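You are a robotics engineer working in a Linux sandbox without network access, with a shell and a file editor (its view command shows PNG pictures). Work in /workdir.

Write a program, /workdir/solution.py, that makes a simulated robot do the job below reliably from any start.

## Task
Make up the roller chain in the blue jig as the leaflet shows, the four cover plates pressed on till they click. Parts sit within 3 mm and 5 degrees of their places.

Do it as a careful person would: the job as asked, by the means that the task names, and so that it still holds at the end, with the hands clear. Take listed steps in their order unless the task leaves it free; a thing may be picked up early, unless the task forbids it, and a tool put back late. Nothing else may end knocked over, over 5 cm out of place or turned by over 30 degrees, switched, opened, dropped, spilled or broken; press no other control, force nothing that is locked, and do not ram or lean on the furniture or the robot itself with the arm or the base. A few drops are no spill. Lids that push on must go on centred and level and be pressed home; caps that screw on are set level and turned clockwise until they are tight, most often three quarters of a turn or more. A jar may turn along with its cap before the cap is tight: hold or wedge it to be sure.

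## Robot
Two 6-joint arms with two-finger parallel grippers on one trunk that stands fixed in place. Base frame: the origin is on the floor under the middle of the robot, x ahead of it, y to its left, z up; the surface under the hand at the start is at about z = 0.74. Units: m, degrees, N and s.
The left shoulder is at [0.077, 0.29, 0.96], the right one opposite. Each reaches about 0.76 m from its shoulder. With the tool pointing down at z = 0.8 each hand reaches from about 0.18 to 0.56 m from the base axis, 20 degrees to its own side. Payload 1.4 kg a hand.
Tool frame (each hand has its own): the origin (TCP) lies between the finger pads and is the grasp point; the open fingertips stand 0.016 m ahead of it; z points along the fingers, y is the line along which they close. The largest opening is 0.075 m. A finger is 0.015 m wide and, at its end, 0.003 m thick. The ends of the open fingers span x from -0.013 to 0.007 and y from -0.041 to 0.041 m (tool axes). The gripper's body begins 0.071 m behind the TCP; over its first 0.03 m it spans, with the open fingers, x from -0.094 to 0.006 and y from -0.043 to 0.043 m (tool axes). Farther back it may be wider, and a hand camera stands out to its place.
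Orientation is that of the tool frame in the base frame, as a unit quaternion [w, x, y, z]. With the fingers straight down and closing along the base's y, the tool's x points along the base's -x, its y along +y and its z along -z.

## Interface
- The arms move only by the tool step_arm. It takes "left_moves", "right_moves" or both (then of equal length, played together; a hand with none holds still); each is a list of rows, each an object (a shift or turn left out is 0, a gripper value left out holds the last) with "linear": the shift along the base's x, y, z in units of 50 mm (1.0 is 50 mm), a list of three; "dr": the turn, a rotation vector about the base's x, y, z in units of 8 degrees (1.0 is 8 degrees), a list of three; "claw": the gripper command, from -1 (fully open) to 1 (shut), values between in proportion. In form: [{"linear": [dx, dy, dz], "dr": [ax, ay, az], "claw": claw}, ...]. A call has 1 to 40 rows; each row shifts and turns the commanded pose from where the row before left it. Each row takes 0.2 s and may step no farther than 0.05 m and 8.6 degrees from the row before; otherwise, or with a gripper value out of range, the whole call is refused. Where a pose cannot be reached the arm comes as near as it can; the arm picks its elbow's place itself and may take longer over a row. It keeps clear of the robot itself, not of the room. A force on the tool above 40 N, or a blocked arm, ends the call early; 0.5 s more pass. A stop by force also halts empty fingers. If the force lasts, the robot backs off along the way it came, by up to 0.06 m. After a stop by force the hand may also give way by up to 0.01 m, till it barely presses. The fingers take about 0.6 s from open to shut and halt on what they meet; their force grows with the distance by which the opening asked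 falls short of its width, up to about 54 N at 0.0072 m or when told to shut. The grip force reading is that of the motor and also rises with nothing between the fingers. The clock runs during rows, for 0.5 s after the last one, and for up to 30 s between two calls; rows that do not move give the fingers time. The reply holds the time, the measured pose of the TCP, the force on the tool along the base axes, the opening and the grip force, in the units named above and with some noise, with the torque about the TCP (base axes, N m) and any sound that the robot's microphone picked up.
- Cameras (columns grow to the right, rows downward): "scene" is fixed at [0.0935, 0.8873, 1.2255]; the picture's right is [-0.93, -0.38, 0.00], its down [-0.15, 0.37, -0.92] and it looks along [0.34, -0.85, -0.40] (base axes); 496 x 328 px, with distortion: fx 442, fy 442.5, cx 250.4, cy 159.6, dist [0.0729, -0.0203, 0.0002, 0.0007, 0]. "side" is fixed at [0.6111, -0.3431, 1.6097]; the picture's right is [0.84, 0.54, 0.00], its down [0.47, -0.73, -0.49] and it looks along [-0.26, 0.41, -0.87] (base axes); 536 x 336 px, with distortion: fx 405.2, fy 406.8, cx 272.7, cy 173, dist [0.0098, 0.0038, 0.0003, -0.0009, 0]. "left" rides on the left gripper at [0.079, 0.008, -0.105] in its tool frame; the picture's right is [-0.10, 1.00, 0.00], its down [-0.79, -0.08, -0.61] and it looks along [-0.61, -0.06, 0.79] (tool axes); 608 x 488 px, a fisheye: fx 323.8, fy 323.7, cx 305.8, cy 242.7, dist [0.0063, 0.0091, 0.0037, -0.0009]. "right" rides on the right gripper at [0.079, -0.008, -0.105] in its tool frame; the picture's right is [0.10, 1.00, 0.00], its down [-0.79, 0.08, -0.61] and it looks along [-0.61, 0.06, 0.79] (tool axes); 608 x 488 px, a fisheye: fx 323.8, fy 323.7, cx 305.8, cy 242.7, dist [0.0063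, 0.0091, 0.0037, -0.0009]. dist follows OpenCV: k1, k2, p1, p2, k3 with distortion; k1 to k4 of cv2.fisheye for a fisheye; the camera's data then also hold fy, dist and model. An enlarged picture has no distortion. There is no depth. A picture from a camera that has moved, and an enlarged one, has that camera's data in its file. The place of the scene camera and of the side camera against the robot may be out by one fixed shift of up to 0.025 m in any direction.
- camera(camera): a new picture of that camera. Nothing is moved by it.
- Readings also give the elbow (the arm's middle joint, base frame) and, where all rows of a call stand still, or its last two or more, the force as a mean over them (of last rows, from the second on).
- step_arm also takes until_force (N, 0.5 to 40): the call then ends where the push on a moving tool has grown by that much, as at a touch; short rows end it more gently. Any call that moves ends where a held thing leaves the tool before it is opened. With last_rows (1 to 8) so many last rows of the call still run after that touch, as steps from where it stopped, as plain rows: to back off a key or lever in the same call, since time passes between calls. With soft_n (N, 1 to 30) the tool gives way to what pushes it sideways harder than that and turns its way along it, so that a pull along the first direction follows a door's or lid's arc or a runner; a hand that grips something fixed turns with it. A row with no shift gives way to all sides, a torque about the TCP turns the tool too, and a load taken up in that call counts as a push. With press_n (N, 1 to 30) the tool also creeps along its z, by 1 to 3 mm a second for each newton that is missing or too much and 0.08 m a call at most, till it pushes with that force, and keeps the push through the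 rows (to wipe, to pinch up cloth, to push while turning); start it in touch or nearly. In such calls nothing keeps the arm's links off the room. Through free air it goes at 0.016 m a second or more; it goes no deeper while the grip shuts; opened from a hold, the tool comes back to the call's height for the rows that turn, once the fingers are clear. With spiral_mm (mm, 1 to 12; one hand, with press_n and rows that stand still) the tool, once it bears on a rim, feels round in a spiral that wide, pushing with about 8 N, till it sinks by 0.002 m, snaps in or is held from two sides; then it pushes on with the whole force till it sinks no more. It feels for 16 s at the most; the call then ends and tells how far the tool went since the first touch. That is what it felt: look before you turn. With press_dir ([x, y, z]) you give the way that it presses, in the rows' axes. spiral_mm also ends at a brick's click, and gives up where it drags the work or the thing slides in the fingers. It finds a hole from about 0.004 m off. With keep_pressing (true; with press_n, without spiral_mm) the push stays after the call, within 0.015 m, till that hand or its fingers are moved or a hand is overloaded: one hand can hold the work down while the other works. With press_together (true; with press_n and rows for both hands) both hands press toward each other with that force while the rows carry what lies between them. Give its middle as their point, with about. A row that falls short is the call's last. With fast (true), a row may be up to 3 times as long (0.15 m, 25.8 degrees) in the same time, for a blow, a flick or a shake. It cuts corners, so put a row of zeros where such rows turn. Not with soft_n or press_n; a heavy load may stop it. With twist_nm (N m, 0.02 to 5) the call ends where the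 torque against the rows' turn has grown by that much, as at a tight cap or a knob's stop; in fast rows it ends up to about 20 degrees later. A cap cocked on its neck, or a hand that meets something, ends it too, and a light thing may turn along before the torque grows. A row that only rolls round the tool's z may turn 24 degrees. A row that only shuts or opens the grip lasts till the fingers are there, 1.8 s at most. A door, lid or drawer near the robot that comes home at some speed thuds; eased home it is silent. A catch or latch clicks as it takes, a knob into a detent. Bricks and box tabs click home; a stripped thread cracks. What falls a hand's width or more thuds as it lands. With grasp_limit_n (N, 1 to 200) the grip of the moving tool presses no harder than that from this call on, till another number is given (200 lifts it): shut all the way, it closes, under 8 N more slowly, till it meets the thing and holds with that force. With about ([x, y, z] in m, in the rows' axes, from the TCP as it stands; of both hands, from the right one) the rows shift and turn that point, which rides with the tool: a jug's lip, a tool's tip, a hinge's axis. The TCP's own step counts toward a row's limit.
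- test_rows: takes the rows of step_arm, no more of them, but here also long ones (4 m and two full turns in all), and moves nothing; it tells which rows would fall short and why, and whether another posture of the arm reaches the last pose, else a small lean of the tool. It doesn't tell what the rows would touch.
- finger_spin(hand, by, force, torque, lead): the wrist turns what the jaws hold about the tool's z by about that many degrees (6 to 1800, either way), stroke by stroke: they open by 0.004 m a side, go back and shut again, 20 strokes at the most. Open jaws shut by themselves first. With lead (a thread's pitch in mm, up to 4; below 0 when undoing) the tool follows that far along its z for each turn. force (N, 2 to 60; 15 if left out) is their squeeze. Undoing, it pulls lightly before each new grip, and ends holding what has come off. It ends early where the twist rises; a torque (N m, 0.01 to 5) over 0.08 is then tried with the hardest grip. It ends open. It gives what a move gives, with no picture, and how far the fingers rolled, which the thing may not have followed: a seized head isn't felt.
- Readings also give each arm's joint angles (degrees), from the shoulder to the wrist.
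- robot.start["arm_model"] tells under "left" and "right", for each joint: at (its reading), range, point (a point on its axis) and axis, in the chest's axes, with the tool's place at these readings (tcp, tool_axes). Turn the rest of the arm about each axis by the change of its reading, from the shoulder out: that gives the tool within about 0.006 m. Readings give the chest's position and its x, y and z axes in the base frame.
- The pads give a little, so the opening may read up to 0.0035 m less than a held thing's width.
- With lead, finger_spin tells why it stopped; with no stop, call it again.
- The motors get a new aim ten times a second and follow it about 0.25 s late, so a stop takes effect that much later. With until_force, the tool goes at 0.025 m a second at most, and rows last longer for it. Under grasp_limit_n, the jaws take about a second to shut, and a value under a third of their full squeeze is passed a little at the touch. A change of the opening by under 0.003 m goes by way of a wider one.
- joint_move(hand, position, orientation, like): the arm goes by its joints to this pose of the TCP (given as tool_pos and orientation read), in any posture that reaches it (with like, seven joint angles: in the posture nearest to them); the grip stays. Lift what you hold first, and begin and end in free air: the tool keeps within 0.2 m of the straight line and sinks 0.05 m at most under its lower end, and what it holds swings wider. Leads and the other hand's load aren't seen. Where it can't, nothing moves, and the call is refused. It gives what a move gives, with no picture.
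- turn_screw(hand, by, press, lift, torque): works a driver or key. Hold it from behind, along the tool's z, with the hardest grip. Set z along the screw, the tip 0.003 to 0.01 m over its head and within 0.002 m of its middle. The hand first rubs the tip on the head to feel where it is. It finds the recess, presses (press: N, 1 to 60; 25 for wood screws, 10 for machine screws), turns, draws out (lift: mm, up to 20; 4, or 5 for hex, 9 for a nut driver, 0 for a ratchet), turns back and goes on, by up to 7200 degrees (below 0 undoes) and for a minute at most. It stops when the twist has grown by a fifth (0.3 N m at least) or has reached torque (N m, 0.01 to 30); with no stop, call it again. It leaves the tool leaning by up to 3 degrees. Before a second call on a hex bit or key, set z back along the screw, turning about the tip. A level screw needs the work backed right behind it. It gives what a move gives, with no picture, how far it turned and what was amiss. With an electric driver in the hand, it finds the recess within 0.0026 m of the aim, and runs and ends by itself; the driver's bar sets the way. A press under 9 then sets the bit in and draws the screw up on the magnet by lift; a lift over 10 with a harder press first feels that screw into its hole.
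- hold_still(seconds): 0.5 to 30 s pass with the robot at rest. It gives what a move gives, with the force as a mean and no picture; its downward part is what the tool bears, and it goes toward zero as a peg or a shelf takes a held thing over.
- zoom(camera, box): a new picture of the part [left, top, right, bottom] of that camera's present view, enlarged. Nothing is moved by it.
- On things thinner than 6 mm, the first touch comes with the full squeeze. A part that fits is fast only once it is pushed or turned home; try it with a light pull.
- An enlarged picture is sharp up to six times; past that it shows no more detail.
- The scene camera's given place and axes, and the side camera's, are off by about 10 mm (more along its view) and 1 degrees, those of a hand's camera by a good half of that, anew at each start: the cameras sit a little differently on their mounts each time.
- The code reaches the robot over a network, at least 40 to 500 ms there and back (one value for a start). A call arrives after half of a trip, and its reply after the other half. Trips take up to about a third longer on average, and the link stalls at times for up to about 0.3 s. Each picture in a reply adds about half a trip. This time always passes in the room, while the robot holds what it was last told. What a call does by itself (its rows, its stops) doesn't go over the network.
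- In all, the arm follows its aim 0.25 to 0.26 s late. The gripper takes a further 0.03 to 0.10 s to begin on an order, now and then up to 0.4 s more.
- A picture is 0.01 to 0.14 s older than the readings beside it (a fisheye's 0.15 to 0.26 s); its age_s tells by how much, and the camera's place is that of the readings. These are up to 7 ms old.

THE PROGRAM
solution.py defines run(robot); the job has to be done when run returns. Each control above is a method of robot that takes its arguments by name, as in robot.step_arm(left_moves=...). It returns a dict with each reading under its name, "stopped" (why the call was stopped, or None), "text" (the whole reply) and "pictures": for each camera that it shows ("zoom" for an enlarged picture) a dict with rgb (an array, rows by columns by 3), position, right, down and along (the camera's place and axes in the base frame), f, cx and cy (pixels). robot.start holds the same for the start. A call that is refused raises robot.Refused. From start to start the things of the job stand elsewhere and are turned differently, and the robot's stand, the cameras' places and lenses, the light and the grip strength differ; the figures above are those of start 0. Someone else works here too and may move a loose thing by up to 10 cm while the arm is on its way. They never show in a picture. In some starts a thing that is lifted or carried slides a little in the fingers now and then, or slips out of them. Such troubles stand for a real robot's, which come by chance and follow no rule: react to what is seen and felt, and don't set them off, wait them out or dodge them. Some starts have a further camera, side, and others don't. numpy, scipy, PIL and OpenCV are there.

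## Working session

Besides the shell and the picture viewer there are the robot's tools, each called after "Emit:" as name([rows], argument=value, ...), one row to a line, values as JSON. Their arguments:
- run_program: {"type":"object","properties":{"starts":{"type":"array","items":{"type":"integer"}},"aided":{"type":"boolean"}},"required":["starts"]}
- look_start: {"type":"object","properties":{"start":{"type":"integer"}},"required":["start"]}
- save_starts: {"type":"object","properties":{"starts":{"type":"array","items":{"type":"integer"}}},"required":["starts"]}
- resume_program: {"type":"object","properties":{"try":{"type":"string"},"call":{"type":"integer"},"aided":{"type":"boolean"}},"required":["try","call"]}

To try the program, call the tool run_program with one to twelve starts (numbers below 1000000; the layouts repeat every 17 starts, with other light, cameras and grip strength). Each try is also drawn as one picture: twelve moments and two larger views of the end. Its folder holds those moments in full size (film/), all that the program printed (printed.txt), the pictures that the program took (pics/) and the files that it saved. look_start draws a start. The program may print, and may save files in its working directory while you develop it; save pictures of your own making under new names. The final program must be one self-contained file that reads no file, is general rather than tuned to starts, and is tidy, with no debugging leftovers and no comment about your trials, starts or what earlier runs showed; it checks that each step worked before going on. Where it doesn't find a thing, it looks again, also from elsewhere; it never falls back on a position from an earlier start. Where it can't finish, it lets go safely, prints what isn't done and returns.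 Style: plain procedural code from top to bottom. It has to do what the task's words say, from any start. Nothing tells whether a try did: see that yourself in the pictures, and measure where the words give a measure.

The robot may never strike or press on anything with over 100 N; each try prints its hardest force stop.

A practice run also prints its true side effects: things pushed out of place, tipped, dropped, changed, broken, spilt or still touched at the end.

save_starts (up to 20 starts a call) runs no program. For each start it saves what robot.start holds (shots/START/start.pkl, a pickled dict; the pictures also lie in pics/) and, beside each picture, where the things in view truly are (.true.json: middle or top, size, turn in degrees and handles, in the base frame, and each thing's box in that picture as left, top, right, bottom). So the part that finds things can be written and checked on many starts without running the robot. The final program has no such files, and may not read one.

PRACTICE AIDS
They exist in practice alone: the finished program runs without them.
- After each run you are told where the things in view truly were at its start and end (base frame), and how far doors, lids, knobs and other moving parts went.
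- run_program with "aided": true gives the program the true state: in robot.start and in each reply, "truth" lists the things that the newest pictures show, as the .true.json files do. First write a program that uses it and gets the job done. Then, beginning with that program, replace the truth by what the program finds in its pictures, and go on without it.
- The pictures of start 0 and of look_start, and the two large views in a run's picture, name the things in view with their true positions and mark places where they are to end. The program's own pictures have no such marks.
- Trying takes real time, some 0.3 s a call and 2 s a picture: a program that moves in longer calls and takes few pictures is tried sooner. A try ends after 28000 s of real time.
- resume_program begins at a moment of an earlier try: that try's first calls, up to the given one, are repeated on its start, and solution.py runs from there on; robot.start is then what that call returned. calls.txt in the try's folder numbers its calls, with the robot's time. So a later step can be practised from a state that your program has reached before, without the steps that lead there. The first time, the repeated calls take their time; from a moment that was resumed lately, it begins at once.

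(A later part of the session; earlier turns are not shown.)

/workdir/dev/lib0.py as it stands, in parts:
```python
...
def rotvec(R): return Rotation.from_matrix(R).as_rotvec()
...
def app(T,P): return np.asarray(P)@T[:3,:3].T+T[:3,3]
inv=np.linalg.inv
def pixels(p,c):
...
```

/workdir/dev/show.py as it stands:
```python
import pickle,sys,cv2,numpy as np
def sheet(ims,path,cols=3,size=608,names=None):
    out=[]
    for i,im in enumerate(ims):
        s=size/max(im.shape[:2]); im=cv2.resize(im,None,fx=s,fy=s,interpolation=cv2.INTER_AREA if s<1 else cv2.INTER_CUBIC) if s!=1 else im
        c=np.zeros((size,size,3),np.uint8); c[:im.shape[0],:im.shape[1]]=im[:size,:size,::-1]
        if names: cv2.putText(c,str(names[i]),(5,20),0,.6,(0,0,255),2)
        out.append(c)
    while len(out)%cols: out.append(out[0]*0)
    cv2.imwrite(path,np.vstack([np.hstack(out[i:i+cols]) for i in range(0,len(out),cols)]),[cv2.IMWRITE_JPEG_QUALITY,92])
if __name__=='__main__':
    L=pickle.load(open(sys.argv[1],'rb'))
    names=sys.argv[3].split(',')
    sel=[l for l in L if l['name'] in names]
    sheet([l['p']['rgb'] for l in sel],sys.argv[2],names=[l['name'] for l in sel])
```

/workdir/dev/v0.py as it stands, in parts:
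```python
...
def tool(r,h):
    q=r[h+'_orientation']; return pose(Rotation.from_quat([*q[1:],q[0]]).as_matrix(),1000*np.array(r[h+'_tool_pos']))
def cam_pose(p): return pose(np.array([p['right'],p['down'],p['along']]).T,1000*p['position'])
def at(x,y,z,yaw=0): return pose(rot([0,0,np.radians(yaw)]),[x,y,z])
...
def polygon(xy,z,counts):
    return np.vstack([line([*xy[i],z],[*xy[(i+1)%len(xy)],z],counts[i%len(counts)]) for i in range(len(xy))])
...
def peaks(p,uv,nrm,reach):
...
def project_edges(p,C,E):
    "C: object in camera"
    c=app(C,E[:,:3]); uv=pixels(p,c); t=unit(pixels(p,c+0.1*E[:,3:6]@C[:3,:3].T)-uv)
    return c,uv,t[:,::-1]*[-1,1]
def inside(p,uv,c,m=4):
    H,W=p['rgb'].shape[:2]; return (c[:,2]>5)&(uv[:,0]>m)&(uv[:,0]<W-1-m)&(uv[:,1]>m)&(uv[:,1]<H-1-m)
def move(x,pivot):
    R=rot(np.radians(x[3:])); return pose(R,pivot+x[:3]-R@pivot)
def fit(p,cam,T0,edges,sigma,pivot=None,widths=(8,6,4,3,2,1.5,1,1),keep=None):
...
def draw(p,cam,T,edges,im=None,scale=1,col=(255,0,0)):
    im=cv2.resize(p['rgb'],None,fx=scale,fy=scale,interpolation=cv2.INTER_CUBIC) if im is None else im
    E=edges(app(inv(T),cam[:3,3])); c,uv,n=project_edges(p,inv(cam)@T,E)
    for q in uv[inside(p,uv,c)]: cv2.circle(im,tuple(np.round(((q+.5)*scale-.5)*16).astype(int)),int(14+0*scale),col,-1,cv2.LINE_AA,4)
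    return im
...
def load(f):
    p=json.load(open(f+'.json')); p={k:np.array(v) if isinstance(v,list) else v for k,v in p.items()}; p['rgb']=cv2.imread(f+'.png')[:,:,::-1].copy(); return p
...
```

```bash
cd /workdir; cat >> dev/v0.py <<'E'
def octagon(y,hx,hy,z,c):
    q=[(hx,hy-c),(hx-c,hy),(c-hx,hy),(-hx,hy-c),(-hx,c-hy),(c-hx,-hy),(hx-c,-hy),(hx,c-hy)]
    return polygon([(a,b+y) for a,b in q],z,[2,3,2,6])
def facing(E,eye):
    "edges (anticlockwise from above) whose outer wall is turned to the eye"
    return ((eye[:2]-E[:,:2])*np.c_[E[:,4],-E[:,3]]).sum(1)>0
def box(x0,x1,y0,y1,z,counts): return polygon([(x0,y0),(x1,y0),(x1,y1),(x0,y1)],z,counts)
G=dict(w=30.,l=180.,h=8.,px=14.6,py=30.6,pc=7.5,qx=13.5,qy=29.5,qc=7.3,pd=3.,g0=14.,g1=20.,gy0=135.,gy1=153.,gh=6.)
def jig_groups(eye,g=G):
    top=box(-g['w'],g['w'],-g['l'],g['l'],0,[12,70]); foot=top-[0,0,g['h'],0,0,0]; f=facing(top,eye)
    out=[top[~f],foot[f]]
    for y in (-96,-32,32,96):
        o=octagon(y,g['px'],g['py'],0,g['pc']); i=octagon(y,g['qx'],g['qy'],-g['pd'],g['qc'])
        out+=[o,i[~facing(i,eye)]]
    for x0,x1 in ((g['g0'],g['g1']),(-g['g1'],-g['g0'])):
        for y0,y1 in ((g['gy0'],g['gy1']),(-g['gy1'],-g['gy0'])):
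            b=box(x0,x1,y0,y1,0,[2,4]); out+=[b[facing(b,eye)],b+[0,0,g['gh'],0,0,0]]
    return out
def jig_edges(eye): return np.vstack(jig_groups(eye))
def blue(p):
    f=p['rgb'].astype(np.float32); return (f[...,2]>1.45*f[...,0]+8)&(f[...,2]>1.15*f[...,1])
E
cat > dev/t.py <<'E'
from v0 import *
import sys
from scipy.optimize import minimize
L=pickle.load(open('../runs/007_start2/log.pkl','rb'))
sheet([l['p']['rgb'] for l in L if l['name'] in('gripper','fingers-1','fingers0','fingers1')],'b.jpg',cols=4,size=496)
def coarse(p,cam,J,pivot):
    m=blue(p).astype(np.float32)
    Y,X=np.meshgrid(np.arange(-190,191,6.),np.arange(-42,43,4.)); P=np.c_[X.ravel(),Y.ravel(),0*X.ravel()]
    w=np.where((abs(P[:,0]+2)<32)&(abs(P[:,1])<180),1,-2.)
    mb=cv2.GaussianBlur(m,(0,0),3)
    def sc(x):
        uv=pixels(p,app(inv(cam)@move(x,pivot)@J,P)).astype(np.float32)
        return -(cv2.remap(mb,uv[None,:,0],uv[None,:,1],1)[0]*w).mean()+0.004*np.sum((x/[15,15,15,4,4,4])**2)
    c=[np.array([a,b,0,0,0,y]) for a in range(-40,41,8) for b in range(-40,41,8) for y in (-6,-3,0,3,6)]
    x=min(c,key=sc); x=minimize(sc,x,method='Nelder-Mead',options=dict(initial_simplex=x+np.r_[np.zeros((1,6)),np.diag([5,5,5,2,2,2])],maxfev=500)).x
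    return move(x,pivot)@J
OUT={}
for run in ('2','17','6','14'):
    L=pickle.load(open(f'../runs/007_start{run}/log.pkl','rb')); ims=[]; OUT[run]=[]
    for l in L:
        if l['name'] not in('start','pose','posez'): continue
        p=l['p']; cam=cam_pose(p); J=at(l['jig'][0]*1000,l['jig'][1]*1000,748); Tt=tool(l['r'],l['h'])
        T=coarse(p,cam,J,Tt[:3,3]) if l['name']!='posez' else T
        T,s,d=fit(p,cam,T,jig_edges,[15,15,15,4,4,4],Tt[:3,3],widths=(3,2,2,1.5,1.5,1,1,1,1))
        if d is None: continue
        true=J@inv(T)@Tt; e=np.r_[true[:3,3]-Tt[:3,3],np.degrees(rotvec(true[:3,:3]@Tt[:3,:3].T))]
        print(run,l['h'],l['name'],'%.2f'%s,e,'tool',np.degrees(rotvec(Tt[:3,:3].T@true[:3,:3])),np.sqrt(np.diag(d['cov'])))
        ims.append(draw(p,cam,T,jig_edges)); p.pop('feat'); l['T']=T; l['s']=s; OUT[run].append(l)
    sheet(ims[2:14],f'j{run}.jpg',cols=4,size=500)
pickle.dump(OUT,open('jigfits.pkl','wb'))
E
cd dev; time python3 t.py | head -100
```

```text
2 left start 0.65 [-2.45  1.72  5.83  0.64  3.52  2.32] tool [-0.64  3.5  -2.35] [2.95 3.2  3.93 0.51 0.82 0.47]
2 right start 0.52 [ 1.61  1.99 10.78 -0.79  0.07  3.77] tool [ 0.81  0.09 -3.77] [4.13 3.95 6.08 0.56 0.97 0.52]
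2 left pose 0.73 [-0.67  5.28  2.02  0.25  3.38  2.01] tool [-0.26  3.37 -2.03] [2.29 1.97 2.51 0.4  0.78 0.32]
2 left pose 0.79 [-2.77  5.94 -7.06 -0.25  3.78  0.99] tool [ 0.4   3.68 -1.27] [1.32 0.74 1.04 0.22 0.58 0.2 ]
2 left pose 0.63 [ -0.41  10.33 -19.51  -0.42   1.12  -0.  ] tool [ 0.69  0.85 -0.49] [0.78 0.63 0.5  0.18 0.41 0.2 ]
2 left pose 0.46 [-15.77  -4.22  -1.63   0.68   2.84   1.54] tool [-1.41  2.84 -0.88] [0.59 0.77 0.56 0.17 0.37 0.22]
2 left posez 0.50 [-14.04  -1.22   6.15  -0.27   6.84   0.01] tool [ 0.27  6.83 -0.18] [0.43 0.82 0.64 0.25 0.33 0.3 ]
2 left pose 0.73 [-2.41  6.12 -7.67 -0.3   3.67  1.02] tool [-0.19  3.67 -1.04] [0.66 0.42 0.55 0.16 0.43 0.18]
2 left posez 0.62 [-0.68  6.09 -8.03 -0.29  4.61  1.11] tool [-0.23  4.61 -1.12] [0.48 0.6  0.43 0.25 0.35 0.24]
2 left pose 0.75 [-3.31  5.77 -7.73 -0.26  3.56  1.04] tool [-0.19  3.57 -1.02] [0.76 0.46 0.62 0.17 0.46 0.17]
2 left pose 0.73 [-2.94  5.81 -7.71 -0.28  3.54  0.98] tool [-0.19  3.55 -0.99] [0.66 0.4  0.56 0.16 0.44 0.17]
2 left posez 0.61 [-1.07  5.79 -8.18 -0.24  4.5   1.09] tool [-0.27  4.5  -1.07] [0.51 0.62 0.43 0.26 0.35 0.24]
2 left pose 0.56 [-10.48   7.27 -10.43  -0.46   1.17   0.72] tool [-0.11  1.17 -0.84] [0.65 0.63 0.61 0.17 0.35 0.26]
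2 left posez 0.48 [ -9.57   7.74 -14.91  -0.46  -0.58   1.17] tool [-0.39 -0.58 -1.2 ] [0.37 0.54 0.36 0.19 0.25 0.29]
2 left pose 0.68 [-3.31  8.65 -6.96 -0.1   3.81  1.03] tool [ 1.84  2.87 -1.99] [0.75 0.36 0.96 0.19 0.55 0.18]
2 left posez 0.57 [-1.88  8.74 -6.19 -0.02  4.83  0.96] tool [ 2.41  3.71 -2.17] [0.53 0.24 0.62 0.11 0.35 0.1 ]
2 left pose 0.42 [-7.74 -4.41 25.46 -5.27  9.38 -3.5 ] tool [ 1.09 10.76  3.34] [1.35 2.15 2.22 0.41 0.65 0.4 ]
2 left pose 0.74 [-2.96  9.61 -5.35 -0.12  3.18  1.33] tool [ 2.75  0.97 -1.84] [1.17 0.52 2.29 0.25 0.75 0.2 ]
2 left pose 0.75 [-2.63  3.21  2.49 -0.78  2.89  1.54] tool [ 0.8   2.88 -1.54] [1.93 0.94 2.88 0.34 0.79 0.28]
2 left pose 0.47 [-26.87  -4.65  -3.38   0.48   1.38   0.16] tool [-0.2   1.45 -0.04] [0.71 1.24 0.75 0.21 0.35 0.35]
2 right pose 0.69 [ 2.09  2.6   5.35 -0.87 -0.1   3.68] tool [ 0.84 -0.06 -3.69] [2.39 1.94 2.48 0.38 0.79 0.3 ]
2 right pose 0.77 [-1.06  2.88  2.51 -2.15 -0.12  3.53] tool [ 0.5   0.26 -4.09] [1.38 0.76 1.05 0.23 0.6  0.19]
2 right pose 0.74 [-1.49  1.06  0.64 -2.61 -1.1   2.84] tool [ 0.68  0.1  -3.95] [1.27 0.78 0.66 0.21 0.55 0.22]
2 right pose 0.70 [-1.63  3.12  0.67 -2.84  0.09  3.26] tool [ 0.43  0.11 -4.3 ] [0.54 0.44 0.29 0.12 0.33 0.16]
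2 right posez 0.65 [ 0.15  2.86  0.33 -2.81  0.81  3.3 ] tool [ 0.39  0.83 -4.31] [0.39 0.53 0.33 0.19 0.27 0.21]
2 right pose 0.72 [-1.49  2.72  1.37 -2.39  0.03  3.44] tool [ 0.73  0.01 -4.12] [0.58 0.38 0.53 0.16 0.41 0.16]
2 right posez 0.61 [ 0.38  2.56  1.45 -2.53  1.16  3.29] tool [ 0.92  1.14 -4.05] [0.44 0.57 0.38 0.24 0.32 0.22]
2 right pose 0.74 [-1.4   2.99  1.74 -2.42  0.03  3.42] tool [ 0.78  0.   -4.11] [0.82 0.48 0.61 0.17 0.46 0.16]
2 right pose 0.73 [-1.54  3.11  2.06 -2.43 -0.03  3.39] tool [ 0.74 -0.03 -4.1 ] [0.72 0.43 0.54 0.16 0.44 0.16]
2 right posez 0.61 [ 0.62  2.89  1.99 -2.52  1.1   3.27] tool [ 0.88  1.1  -4.03] [0.53 0.65 0.41 0.26 0.34 0.22]
2 right pose 0.71 [-0.61  0.97  1.91 -3.11  0.73  2.59] tool [ 0.74  0.72 -3.98] [0.59 0.38 0.44 0.14 0.36 0.2 ]
2 right posez 0.57 [ 1.05  0.35  1.59 -3.11  1.39  2.71] tool [ 0.67  1.38 -4.07] [0.37 0.53 0.33 0.2  0.26 0.24]
2 right pose 0.63 [-1.14  1.77  2.84 -2.1  -0.44  3.3 ] tool [ 0.3   0.99 -3.79] [0.91 0.43 0.98 0.21 0.6  0.17]
2 right posez 0.55 [ 0.01  1.58  2.69 -2.16 -0.01  3.32] tool [ 0.08  1.36 -3.72] [0.6  0.27 0.59 0.12 0.36 0.09]
2 right pose 0.77 [ 0.98  1.92  4.19 -2.08  0.82  3.32] tool [ 0.93 -0.31 -3.88] [1.12 1.46 1.09 0.35 0.51 0.38]
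2 right pose 0.72 [-0.79  1.06  3.22 -0.88 -0.52  3.97] tool [ 0.08  0.63 -4.04] [1.37 0.55 2.26 0.24 0.79 0.17]
2 right pose 0.73 [ 1.15  1.89  4.77 -0.74 -0.29  3.93] tool [ 0.72 -0.28 -3.94] [1.98 0.99 2.83 0.32 0.8  0.26]
2 right pose 0.68 [-0.45  1.05  0.68 -3.13 -0.05  2.72] tool [ 0.21  0.76 -4.07] [0.64 0.65 0.38 0.14 0.32 0.24]
17 left start 0.53 [ 1.47  2.26 -7.6   0.7   2.9  -0.45] tool [-0.69  2.9   0.43] [2.79 3.53 3.49 0.53 0.82 0.49]
17 right start 0.66 [ 2.78 -5.89 -0.54  0.49  2.33 -2.38] tool [-0.5   2.31  2.39] [3.16 2.48 4.57 0.48 0.85 0.44]
17 left pose 0.67 [ 1.89  3.69 -6.54  0.31  3.07 -0.51] tool [-0.31  3.07  0.5 ] [2.15 1.74 2.36 0.36 0.76 0.29]
17 left pose 0.74 [  4.97   4.36 -12.94   0.66   2.98  -1.36] tool [0.42 3.06 1.29] [1.29 0.68 1.01 0.21 0.59 0.19]
17 left pose 0.73 [  8.42   4.94 -15.72   1.71   2.05  -1.1 ] tool [0.05 2.59 1.29] [0.95 0.61 0.49 0.17 0.47 0.18]
17 left pose 0.45 [-12.16  -2.29  -2.24   0.55   2.28  -2.34] tool [0.9  2.29 2.23] [0.59 0.75 0.57 0.18 0.38 0.22]
17 left posez 0.41 [-7.32  7.79  2.11 -2.07  6.04 -5.9 ] tool [5.1  6.03 3.64] [0.43 0.71 0.58 0.23 0.35 0.27]
17 left pose 0.70 [  4.82   6.78 -13.74   0.53   3.21  -1.37] tool [0.07 3.21 1.46] [0.54 0.33 0.53 0.16 0.43 0.17]
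17 left posez 0.57 [  6.66   6.65 -14.22   0.54   4.27  -1.28] tool [0.01 4.27 1.39] [0.41 0.48 0.38 0.22 0.33 0.22]
17 left pose 0.71 [  4.62   7.35 -13.78   0.55   3.1   -1.27] tool [0.01 3.09 1.39] [0.72 0.41 0.59 0.16 0.47 0.17]
17 left pose 0.54 [  7.59  -7.19 -28.56   0.07  -3.62  -1.64] tool [ 0.67 -3.61  1.52] [0.57 0.47 0.7  0.2  0.42 0.24]
17 left posez 0.42 [  9.27  -7.39 -31.75   0.18  -4.61  -1.48] tool [ 0.5  -4.6   1.42] [0.34 0.64 0.53 0.36 0.32 0.34]
17 left pose 0.51 [ -2.91   7.08 -15.64   1.22  -1.27  -0.35] tool [-0.72 -1.27  1.05] [0.6  0.5  0.55 0.16 0.35 0.24]
17 left posez 0.49 [  0.8    7.46 -16.83   0.96  -0.49  -1.2 ] tool [ 0.02 -0.49  1.54] [0.33 0.46 0.35 0.19 0.26 0.26]
17 left pose 0.64 [  5.6    1.93 -13.74   0.55   2.38  -1.4 ] tool [1.59 2.18 0.8 ] [0.74 0.36 0.88 0.19 0.56 0.17]
17 left posez 0.53 [  6.93   1.9  -12.9    0.7    3.49  -1.45] tool [2.15 3.13 0.59] [0.48 0.22 0.54 0.11 0.35 0.09]
17 left pose 0.40 [-6.84 -0.27 24.53 -4.64 10.49 -5.55] tool [ 0.74 11.38  5.68] [1.5  2.44 2.99 0.46 0.76 0.49]
17 left pose 0.68 [  3.67   0.38 -12.47   0.06   2.38  -1.18] tool [2.39 0.88 0.78] [1.13 0.5  2.14 0.23 0.75 0.18]
17 left pose 0.69 [ 0.43  3.38 -8.67 -0.91  2.48 -0.98] tool [0.92 2.48 0.98] [1.85 0.94 2.87 0.32 0.78 0.28]
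17 left pose 0.46 [  2.37   2.13 -15.64   3.68   0.07   2.06] tool [-3.96  1.    1.05] [0.56 0.74 0.53 0.16 0.32 0.26]
17 right pose 0.72 [ 2.34 -3.72 -1.55 -0.14  2.38 -2.76] tool [0.14 2.36 2.78] [2.24 1.8  2.34 0.38 0.76 0.3 ]
17 right pose 0.78 [ 1.13 -4.38 -8.49  1.03  2.64 -1.61] tool [-0.67  2.42  2.08] [1.32 0.72 0.97 0.22 0.57 0.2 ]
17 right pose 0.74 [  3.31  -5.77 -10.97   0.91   3.08  -1.35] tool [-0.96  2.41  2.33] [0.9  0.63 0.43 0.16 0.43 0.18]
17 right pose 0.58 [ -5.76  -4.56 -12.84   0.99  -1.59  -1.14] tool [-0.15 -1.6   1.49] [0.47 0.47 0.34 0.13 0.31 0.17]
17 right posez 0.54 [ -6.71  -5.19 -13.59   0.99  -1.97  -1.17] tool [-0.13 -1.98  1.51] [0.33 0.52 0.33 0.2  0.25 0.25]
17 right pose 0.71 [ 1.54 -5.17 -9.87  0.95  2.55 -1.73] tool [-0.11  2.57  1.96] [0.63 0.41 0.5  0.16 0.43 0.19]
17 right posez 0.63 [ 2.81 -5.43 -9.98  0.78  3.34 -1.9 ] tool [0.12 3.35 2.03] [0.42 0.51 0.36 0.23 0.32 0.22]
17 right pose 0.74 [ 1.59 -5.12 -9.61  0.91  2.42 -1.77] tool [-0.07  2.44  1.96] [0.79 0.48 0.57 0.18 0.47 0.19]
17 right pose 0.73 [ 2.05 -5.76 -9.48  0.96  2.53 -1.76] tool [-0.09  2.52  2.  ] [0.66 0.41 0.52 0.17 0.44 0.19]
17 right posez 0.63 [ 3.33 -6.27 -9.64  0.88  3.28 -1.84] tool [0.03 3.28 2.04] [0.46 0.55 0.39 0.24 0.33 0.23]
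17 right pose 0.50 [-12.9   -5.08 -10.45   1.46  -2.59  -0.89] tool [-0.57 -2.59  1.62] [0.64 0.64 0.58 0.18 0.34 0.28]
17 right posez 0.49 [-13.43  -6.4  -11.92   1.8   -3.38  -0.46] tool [-1.1  -3.37  1.51] [0.38 0.6  0.38 0.22 0.24 0.31]
17 right pose 0.70 [-0.13 -5.32 -8.51  1.02  3.23 -1.59] tool [-1.89  1.84  2.65] [0.75 0.35 0.89 0.18 0.53 0.18]
17 right posez 0.58 [ 1.33 -5.54 -8.16  0.89  3.98 -1.62] tool [-2.22  2.5   2.84] [0.5  0.22 0.57 0.11 0.33 0.1 ]
17 right pose 0.78 [ 2.96 -6.82 -6.7   0.44  2.19 -2.24] tool [1.44 2.1  1.87] [1.06 1.28 1.06 0.33 0.51 0.37]
17 right pose 0.74 [-1.52 -6.71 -6.22  0.77  3.24 -2.02] tool [-2.91  0.39  2.57] [1.16 0.52 2.24 0.25 0.73 0.2 ]
17 right pose 0.77 [ 0.6  -3.43 -3.45  0.55  1.96 -2.37] tool [-0.55  1.95  2.37] [1.81 0.85 2.72 0.33 0.75 0.26]
17 right pose 0.49 [-14.26  -4.71  -1.54   1.86   2.66   0.5 ] tool [-2.11  2.09  1.4 ] [0.68 1.01 0.72 0.19 0.35 0.31]
6 left start 0.53 [-5.37  3.74 -0.77  1.92  0.6  -1.75] tool [-1.92  0.62  1.75] [3.07 6.66 4.68 0.67 0.8  0.85]
6 right start 0.66 [ 0.62 -0.95  2.52  4.   -0.22 -0.5 ] tool [-4.01 -0.21  0.48] [ 8.14  3.9  11.71  0.47  1.01  0.61]
6 left pose 0.74 [-5.16  7.83 -5.28  1.63  0.6  -2.09] tool [-1.61  0.61  2.1 ] [2.2  1.78 2.34 0.36 0.74 0.3 ]
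6 left pose 0.77 [ -2.27   7.44 -13.01   2.05   0.47  -1.91] tool [-0.99  0.82  2.53] [1.23 0.69 1.01 0.22 0.56 0.2 ]
6 left pose 0.73 [  2.44   8.68 -14.39   2.46  -0.16  -1.12] tool [-1.23  0.89  2.25] [1.   0.63 0.51 0.17 0.49 0.19]
6 left pose 0.49 [-21.01   0.66  -8.37   2.11  -2.95  -2.16] tool [-0.49 -2.93  3.  ] [0.56 0.7  0.5  0.16 0.33 0.22]
6 left posez 0.48 [-19.55   2.89 -12.68   2.09  -4.18  -2.24] tool [-0.42 -4.17  3.06] [0.39 0.75 0.45 0.24 0.25 0.31]
6 left pose 0.70 [ -3.15   7.12 -12.71   2.26   0.89  -1.73] tool [-1.3   0.88  2.53] [0.63 0.4  0.55 0.15 0.41 0.18]
6 left posez 0.57 [ -1.5    6.93 -12.81   2.32   1.91  -1.62] tool [-1.4   1.9   2.47] [0.44 0.55 0.43 0.24 0.34 0.24]
6 left pose 0.73 [ -3.31   7.31 -13.18   2.22   0.73  -1.81] tool [-1.28  0.71  2.57] [0.68 0.4  0.62 0.16 0.44 0.18]
6 left pose 0.71 [ -2.95   7.3  -12.57   2.26   0.86  -1.74] tool [-1.29  0.85  2.55] [0.64 0.39 0.56 0.16 0.42 0.18]
6 left posez 0.58 [ -1.25   7.21 -12.75   2.27   1.84  -1.67] tool [-1.33  1.84  2.49] [0.46 0.57 0.44 0.25 0.34 0.23]
6 left pose 0.52 [-15.82   9.74 -16.17   2.04  -4.75  -1.94] tool [-0.29 -4.75  2.79] [0.63 0.58 0.58 0.16 0.33 0.27]
6 left posez 0.50 [-16.68   8.39 -17.13   2.27  -5.19  -1.58] tool [-0.69 -5.2   2.65] [0.4  0.62 0.43 0.23 0.25 0.33]
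6 left pose 0.69 [  1.88   8.46 -13.18   1.87   0.06  -1.79] tool [-0.5   1.24  2.22] [0.74 0.34 0.88 0.18 0.54 0.16]
6 left posez 0.55 [  3.15   8.43 -12.15   2.03   1.18  -1.82] tool [0.05 2.2  1.99] [0.49 0.21 0.57 0.11 0.35 0.09]
6 left pose 0.43 [-10.05   2.11  15.49  -4.25   6.91  -8.7 ] tool [3.17 8.12 8.09] [1.31 2.03 2.04 0.39 0.62 0.42]
6 left pose 0.74 [  5.11   8.61 -12.35   1.06  -0.26  -2.44] tool [-0.18  0.89  2.52] [1.16 0.57 2.17 0.23 0.75 0.17]
6 left pose 0.74 [-6.45  7.7  -6.93  1.15  0.75 -2.53] tool [-1.13  0.76  2.54] [1.83 0.9  2.89 0.32 0.76 0.27]
6 left pose 0.46 [-27.17  -5.52  -4.88   2.77  -2.17  -0.89] tool [-1.65 -1.39  2.92] [0.75 1.27 0.77 0.22 0.35 0.37]
6 right pose 0.63 [ 0.09 -7.55  3.73  0.99  2.99 -0.71] tool [-1.    2.99  0.75] [2.44 2.41 3.36 0.44 0.8  0.41]
6 right pose 0.76 [  0.27 -10.56  -6.01   0.84   3.24   0.96] tool [-1.67  3.04 -0.28] [1.44 0.83 1.22 0.23 0.61 0.22]
6 right pose 0.72 [  3.92 -12.84 -10.28  -0.08   3.18   1.11] tool [-1.66  2.93 -0.2 ] [0.86 0.63 0.54 0.16 0.43 0.19]
6 right pose 0.69 [  1.44 -11.12 -10.39  -0.01   3.41   1.26] tool [-0.73  3.41 -1.01] [0.51 0.45 0.33 0.12 0.33 0.18]Exception ignored on flushing sys.stdout:
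BrokenPipeError: [Errno 32] Broken pipe

real	0m16.958s
user	0m15.560s
sys	0m0.778s
```

View /workdir/dev/j2.jpg

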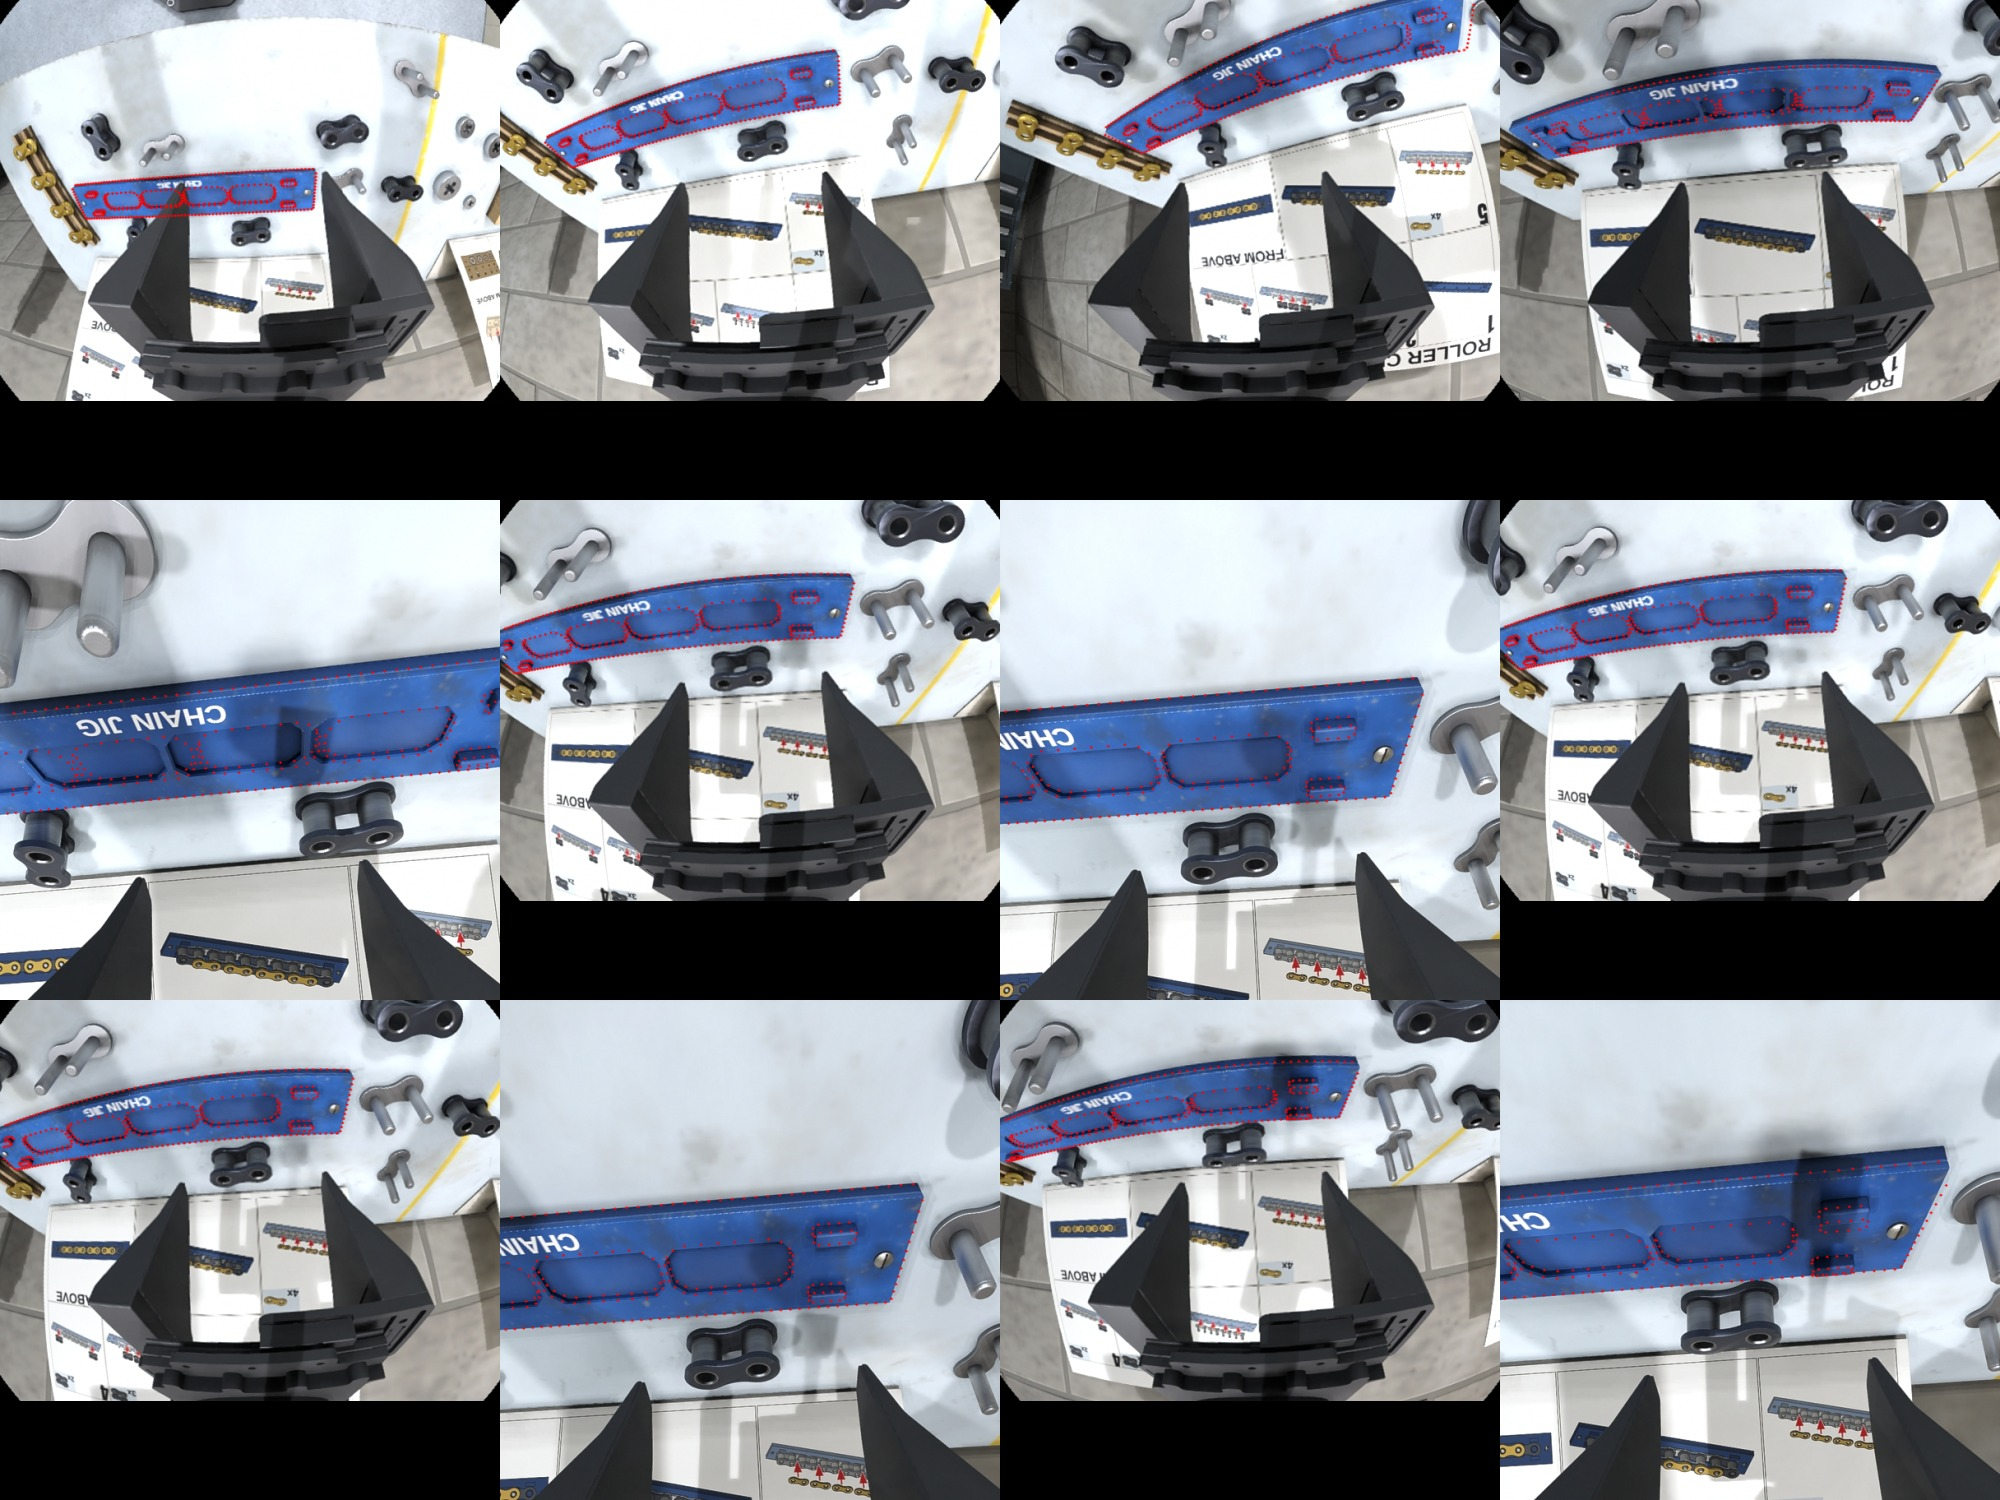

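View /workdir/dev/b.jpg

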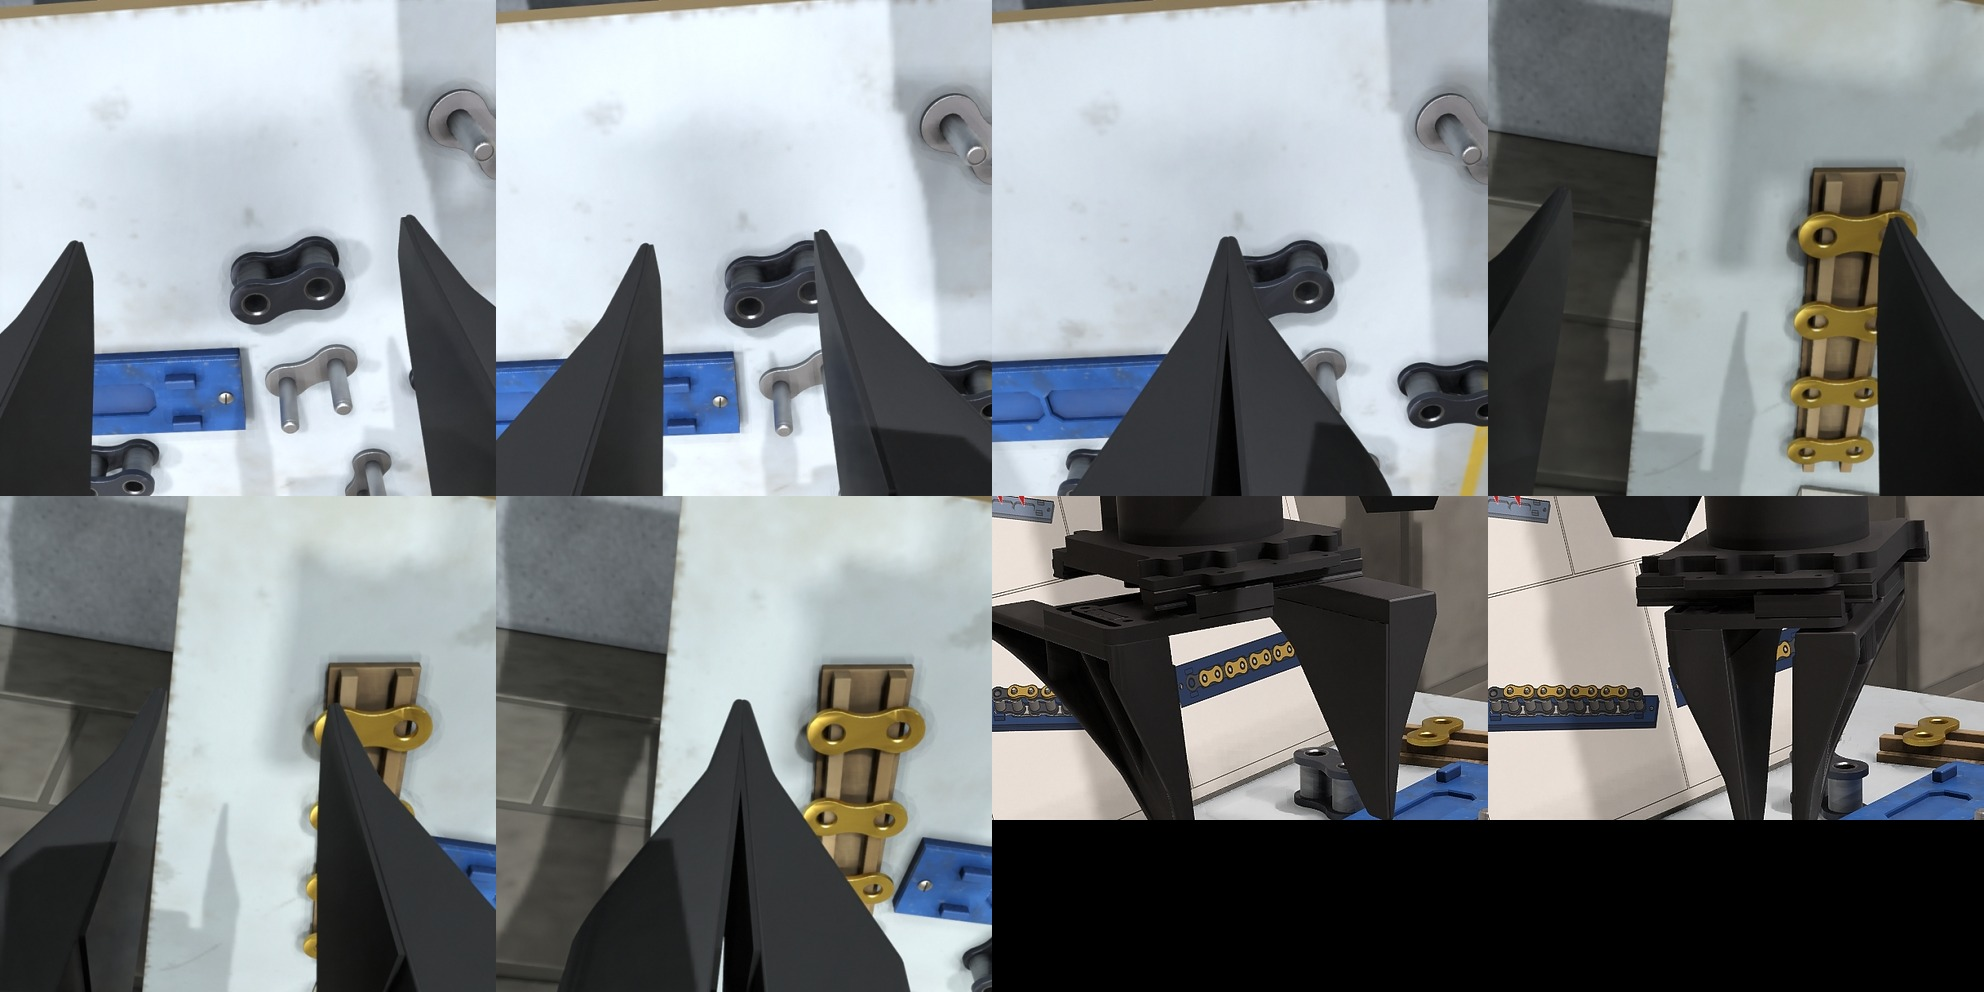

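```bash
cd /workdir/dev; python3 t.py >/dev/null; cat >> v0.py <<'E'
def bundle(views,model,g,names,widths=(2,1.5,1,1,1,0.8,0.8),sigma=(15,15,15,4,4,4)):
    "views: lists of pictures sharing one pose: dict(ps,cam,T,keep)"
    g=dict(g)
    for w in widths:
        A=np.eye(len(names))*0.5; b=np.zeros(len(names)); per=[]; sc=[]
        for v in views:
            Hs=np.zeros((6+len(names),)*2); bs=np.zeros(6+len(names)); T=v['T']; V=inv(v['cam']); eye=app(inv(T),v['cam'][:3,3])
            E,vis=model(eye,g)
            dE=[model(eye,{**g,n:g[n]+1e-3})[0] for n in names]
            for p in v['ps']:
                c,uv,n=project_edges(p,V@T,E); ok=inside(p,uv,c)&vis
                if v.get('keep'): ok&=v['keep'](c)
                if ok.sum()<5: continue
                uv,n=uv[ok],n[ok]; where,s=peaks(p,uv,n,int(3*w)+3)
                J=[((pixels(p,app(V@move(d,T[:3,3])@T,E[ok,:3]))-uv)*n).sum(1)/1e-3 for d in np.eye(6)*1e-3]
                J+=[((pixels(p,app(V@T,e[ok,:3]))-uv)*n).sum(1)/1e-3 if len(e)==len(E) else np.zeros(ok.sum()) for e in dE]; J=np.stack(J,1)
                k=s*np.exp(-.5*(where/w)**2); tot=k.sum(1); wt=tot/(tot+.15); aim=(k*where).sum(1)/(tot+1e-9)
                Hs+=(J.T*wt)@J; bs+=(J.T*wt)@aim; sc.append(k.max(1).mean())
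            Hi=inv(Hs[:6,:6]+np.diag(1/np.array(sigma,float)**2)); B=Hs[:6,6:]
            A+=Hs[6:,6:]-B.T@Hi@B; b+=bs[6:]-B.T@Hi@bs[:6]; per.append((Hi,B,bs[:6]))
        dg=np.linalg.solve(A,b)
        for n,d in zip(names,dg): g[n]+=d
        for v,(Hi,B,b0) in zip(views,per): v['T']=move(Hi@(b0-B@dg),v['T'][:3,3])@v['T']
        print(w,'%.3f'%np.mean(sc),{k:round(float(g[k]),2) for k in names})
    return g
E
cat > t2.py <<'E'
from v0 import *
O=pickle.load(open('jigfits.pkl','rb'))
def jm(eye,g):
    top=box(-g['w'],g['w'],-g['l'],g['l'],0,[12,70]); foot=box(-g['fw'],g['fw'],-g['l'],g['l'],-g['h'],[12,70]); f=facing(top,eye)
    out=[(top,~f),(foot,f),(top-[0,0,g['bev'],0,0,0],f)]
    for y in (-96,-32,32,96):
        o=octagon(y,g['px'],g['py'],0,g['pc']); i=octagon(y,g['qx'],g['qy'],-g['pd'],g['qc'])
        out+=[(o,np.ones(len(o),bool)),(i,~facing(i,eye))]
    for x0,x1 in ((g['g0'],g['g1']),(-g['g1'],-g['g0'])):
        for y0,y1 in ((g['gy0'],g['gy1']),(-g['gy1'],-g['gy0'])):
            b=box(x0,x1,y0,y1,0,[2,4]); out+=[(b,facing(b,eye)),(b+[0,0,g['gh'],0,0,0],np.ones(len(b),bool))]
    return np.vstack([o[0] for o in out]),np.concatenate([o[1] for o in out])
views=[]
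for run,L in O.items():
    for i,l in enumerate(L):
        if l['name']=='pose' and l['s']>0.66:
            ps=[l['p']]+([L[i+1]['p']] if i+1<len(L) and L[i+1]['name']=='posez' else [])
            views.append(dict(ps=ps,cam=cam_pose(l['p']),T=l['T'],l=l,run=run))
print(len(views))
g={**G,'fw':30.,'bev':0.,'h':9.}
g=bundle(views,jm,g,list(g),widths=(3,3,2,2,2,1.5,1.5,1,1,1,1,1,.8,.8,.8))
ed=lambda e:(lambda a:a[0][a[1]])(jm(e,g))
zs=[v for v in views if len(v['ps'])>1]
sheet([draw(v['ps'][1],v['cam'],v['T'],ed,scale=2)[200:1100] for v in zs[0:40:10]],'a.jpg',cols=2,size=1000)
for v in views:
    for p in v['ps']: p.pop('feat')
pickle.dump((views,g),open('jigviews.pkl','wb'))
E
time python3 t2.py
```

```text
76
3 0.818 {'w': 30.93, 'l': 180.12, 'h': 9.97, 'px': 14.07, 'py': 30.53, 'pc': 7.25, 'qx': 13.59, 'qy': 29.89, 'qc': 6.92, 'pd': 1.57, 'g0': 14.78, 'g1': 19.85, 'gy0': 135.62, 'gy1': 153.23, 'gh': 6.28, 'fw': 28.88, 'bev': -0.28}
3 0.835 {'w': 31.36, 'l': 180.26, 'h': 11.0, 'px': 13.78, 'py': 30.53, 'pc': 7.07, 'qx': 13.78, 'qy': 30.15, 'qc': 6.81, 'pd': 1.1, 'g0': 15.29, 'g1': 19.73, 'gy0': 135.89, 'gy1': 153.38, 'gh': 6.33, 'fw': 28.04, 'bev': -0.15}
2 0.774 {'w': 31.48, 'l': 180.23, 'h': 11.4, 'px': 13.64, 'py': 30.41, 'pc': 6.8, 'qx': 14.01, 'qy': 30.29, 'qc': 6.82, 'pd': 1.28, 'g0': 15.44, 'g1': 19.74, 'gy0': 136.02, 'gy1': 153.38, 'gh': 6.23, 'fw': 28.04, 'bev': 0.28}
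2 0.784 {'w': 31.47, 'l': 180.14, 'h': 11.47, 'px': 13.55, 'py': 30.33, 'pc': 6.62, 'qx': 14.13, 'qy': 30.35, 'qc': 6.79, 'pd': 1.36, 'g0': 15.52, 'g1': 19.66, 'gy0': 136.04, 'gy1': 153.34, 'gh': 6.15, 'fw': 28.05, 'bev': 0.63}
2 0.788 {'w': 31.47, 'l': 180.09, 'h': 11.49, 'px': 13.49, 'py': 30.26, 'pc': 6.5, 'qx': 14.19, 'qy': 30.35, 'qc': 6.76, 'pd': 1.35, 'g0': 15.64, 'g1': 19.56, 'gy0': 136.03, 'gy1': 153.32, 'gh': 6.06, 'fw': 28.0, 'bev': 0.84}
1.5 0.735 {'w': 31.42, 'l': 179.97, 'h': 11.34, 'px': 13.45, 'py': 30.19, 'pc': 6.32, 'qx': 14.27, 'qy': 30.36, 'qc': 6.73, 'pd': 1.5, 'g0': 15.77, 'g1': 19.54, 'gy0': 136.04, 'gy1': 153.28, 'gh': 5.9, 'fw': 28.21, 'bev': 1.02}
1.5 0.747 {'w': 31.39, 'l': 179.88, 'h': 11.3, 'px': 13.42, 'py': 30.14, 'pc': 6.21, 'qx': 14.28, 'qy': 30.35, 'qc': 6.65, 'pd': 1.56, 'g0': 15.95, 'g1': 19.47, 'gy0': 136.03, 'gy1': 153.25, 'gh': 5.71, 'fw': 28.2, 'bev': 1.1}
1 0.656 {'w': 31.29, 'l': 179.72, 'h': 11.34, 'px': 13.42, 'py': 30.11, 'pc': 6.08, 'qx': 14.04, 'qy': 30.37, 'qc': 6.36, 'pd': 1.7, 'g0': 16.18, 'g1': 19.56, 'gy0': 136.0, 'gy1': 153.2, 'gh': 5.49, 'fw': 28.21, 'bev': 1.32}
1 0.678 {'w': 31.21, 'l': 179.61, 'h': 11.36, 'px': 13.42, 'py': 30.1, 'pc': 6.05, 'qx': 13.63, 'qy': 30.42, 'qc': 5.93, 'pd': 1.79, 'g0': 16.33, 'g1': 19.53, 'gy0': 135.97, 'gy1': 153.16, 'gh': 5.32, 'fw': 28.15, 'bev': 1.45}
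1 0.693 {'w': 31.13, 'l': 179.53, 'h': 11.34, 'px': 13.41, 'py': 30.09, 'pc': 6.06, 'qx': 13.38, 'qy': 30.5, 'qc': 5.67, 'pd': 1.88, 'g0': 16.43, 'g1': 19.46, 'gy0': 135.95, 'gy1': 153.12, 'gh': 5.18, 'fw': 28.14, 'bev': 1.54}
1 0.701 {'w': 31.07, 'l': 179.49, 'h': 11.32, 'px': 13.42, 'py': 30.1, 'pc': 6.08, 'qx': 13.26, 'qy': 30.56, 'qc': 5.57, 'pd': 1.89, 'g0': 16.52, 'g1': 19.39, 'gy0': 135.96, 'gy1': 153.11, 'gh': 5.06, 'fw': 28.13, 'bev': 1.61}
1 0.703 {'w': 31.03, 'l': 179.47, 'h': 11.33, 'px': 13.42, 'py': 30.1, 'pc': 6.09, 'qx': 13.16, 'qy': 30.56, 'qc': 5.48, 'pd': 1.83, 'g0': 16.6, 'g1': 19.31, 'gy0': 135.97, 'gy1': 153.11, 'gh': 4.95, 'fw': 28.1, 'bev': 1.66}
0.8 0.650 {'w': 30.95, 'l': 179.4, 'h': 11.39, 'px': 13.43, 'py': 30.1, 'pc': 6.09, 'qx': 12.89, 'qy': 30.56, 'qc': 5.21, 'pd': 1.65, 'g0': 16.58, 'g1': 19.32, 'gy0': 135.96, 'gy1': 153.08, 'gh': 4.92, 'fw': 28.08, 'bev': 1.83}
0.8 0.655 {'w': 30.86, 'l': 179.36, 'h': 11.38, 'px': 13.44, 'py': 30.09, 'pc': 6.09, 'qx': 12.5, 'qy': 30.45, 'qc': 4.72, 'pd': 1.32, 'g0': 16.55, 'g1': 19.31, 'gy0': 135.95, 'gy1': 153.06, 'gh': 4.9, 'fw': 28.09, 'bev': 1.96}
0.8 0.663 {'w': 30.78, 'l': 179.32, 'h': 11.34, 'px': 13.45, 'py': 30.07, 'pc': 6.1, 'qx': 12.19, 'qy': 30.37, 'qc': 4.3, 'pd': 1.07, 'g0': 16.51, 'g1': 19.29, 'gy0': 135.95, 'gy1': 153.03, 'gh': 4.88, 'fw': 28.12, 'bev': 2.06}
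real	0m37.642s
user	0m37.318s
sys	0m0.414s
```

View /workdir/dev/a.jpg

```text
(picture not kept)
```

```bash
cd /workdir/dev; cat > t3.py <<'E'
from v0 import *
L=pickle.load(open('../runs/006_start2/log.pkl','rb')); D={l['name']:l for l in L}
def crop(p,x0,y0,x1,y1,s):
    a=cv2.resize(p['rgb'][y0:y1,x0:x1,::-1],None,fx=s,fy=s,interpolation=cv2.INTER_CUBIC)
    return a
a=crop(D['jigend2']['p'],50,190,608,540,3.5); a=cv2.convertScaleAbs(a,alpha=1.4)
L=pickle.load(open('../runs/007_start2/log.pkl','rb')); p=[l for l in L if l['name']=='posez'][3]['p']
b=crop(p,50,150,608,350,3.5); b=cv2.convertScaleAbs(b,alpha=1.4)
cv2.imwrite('a.jpg',np.vstack([a,b]),[1,95])
E
python3 t3.py
```

```text
(no output)
```

View /workdir/dev/a.jpg

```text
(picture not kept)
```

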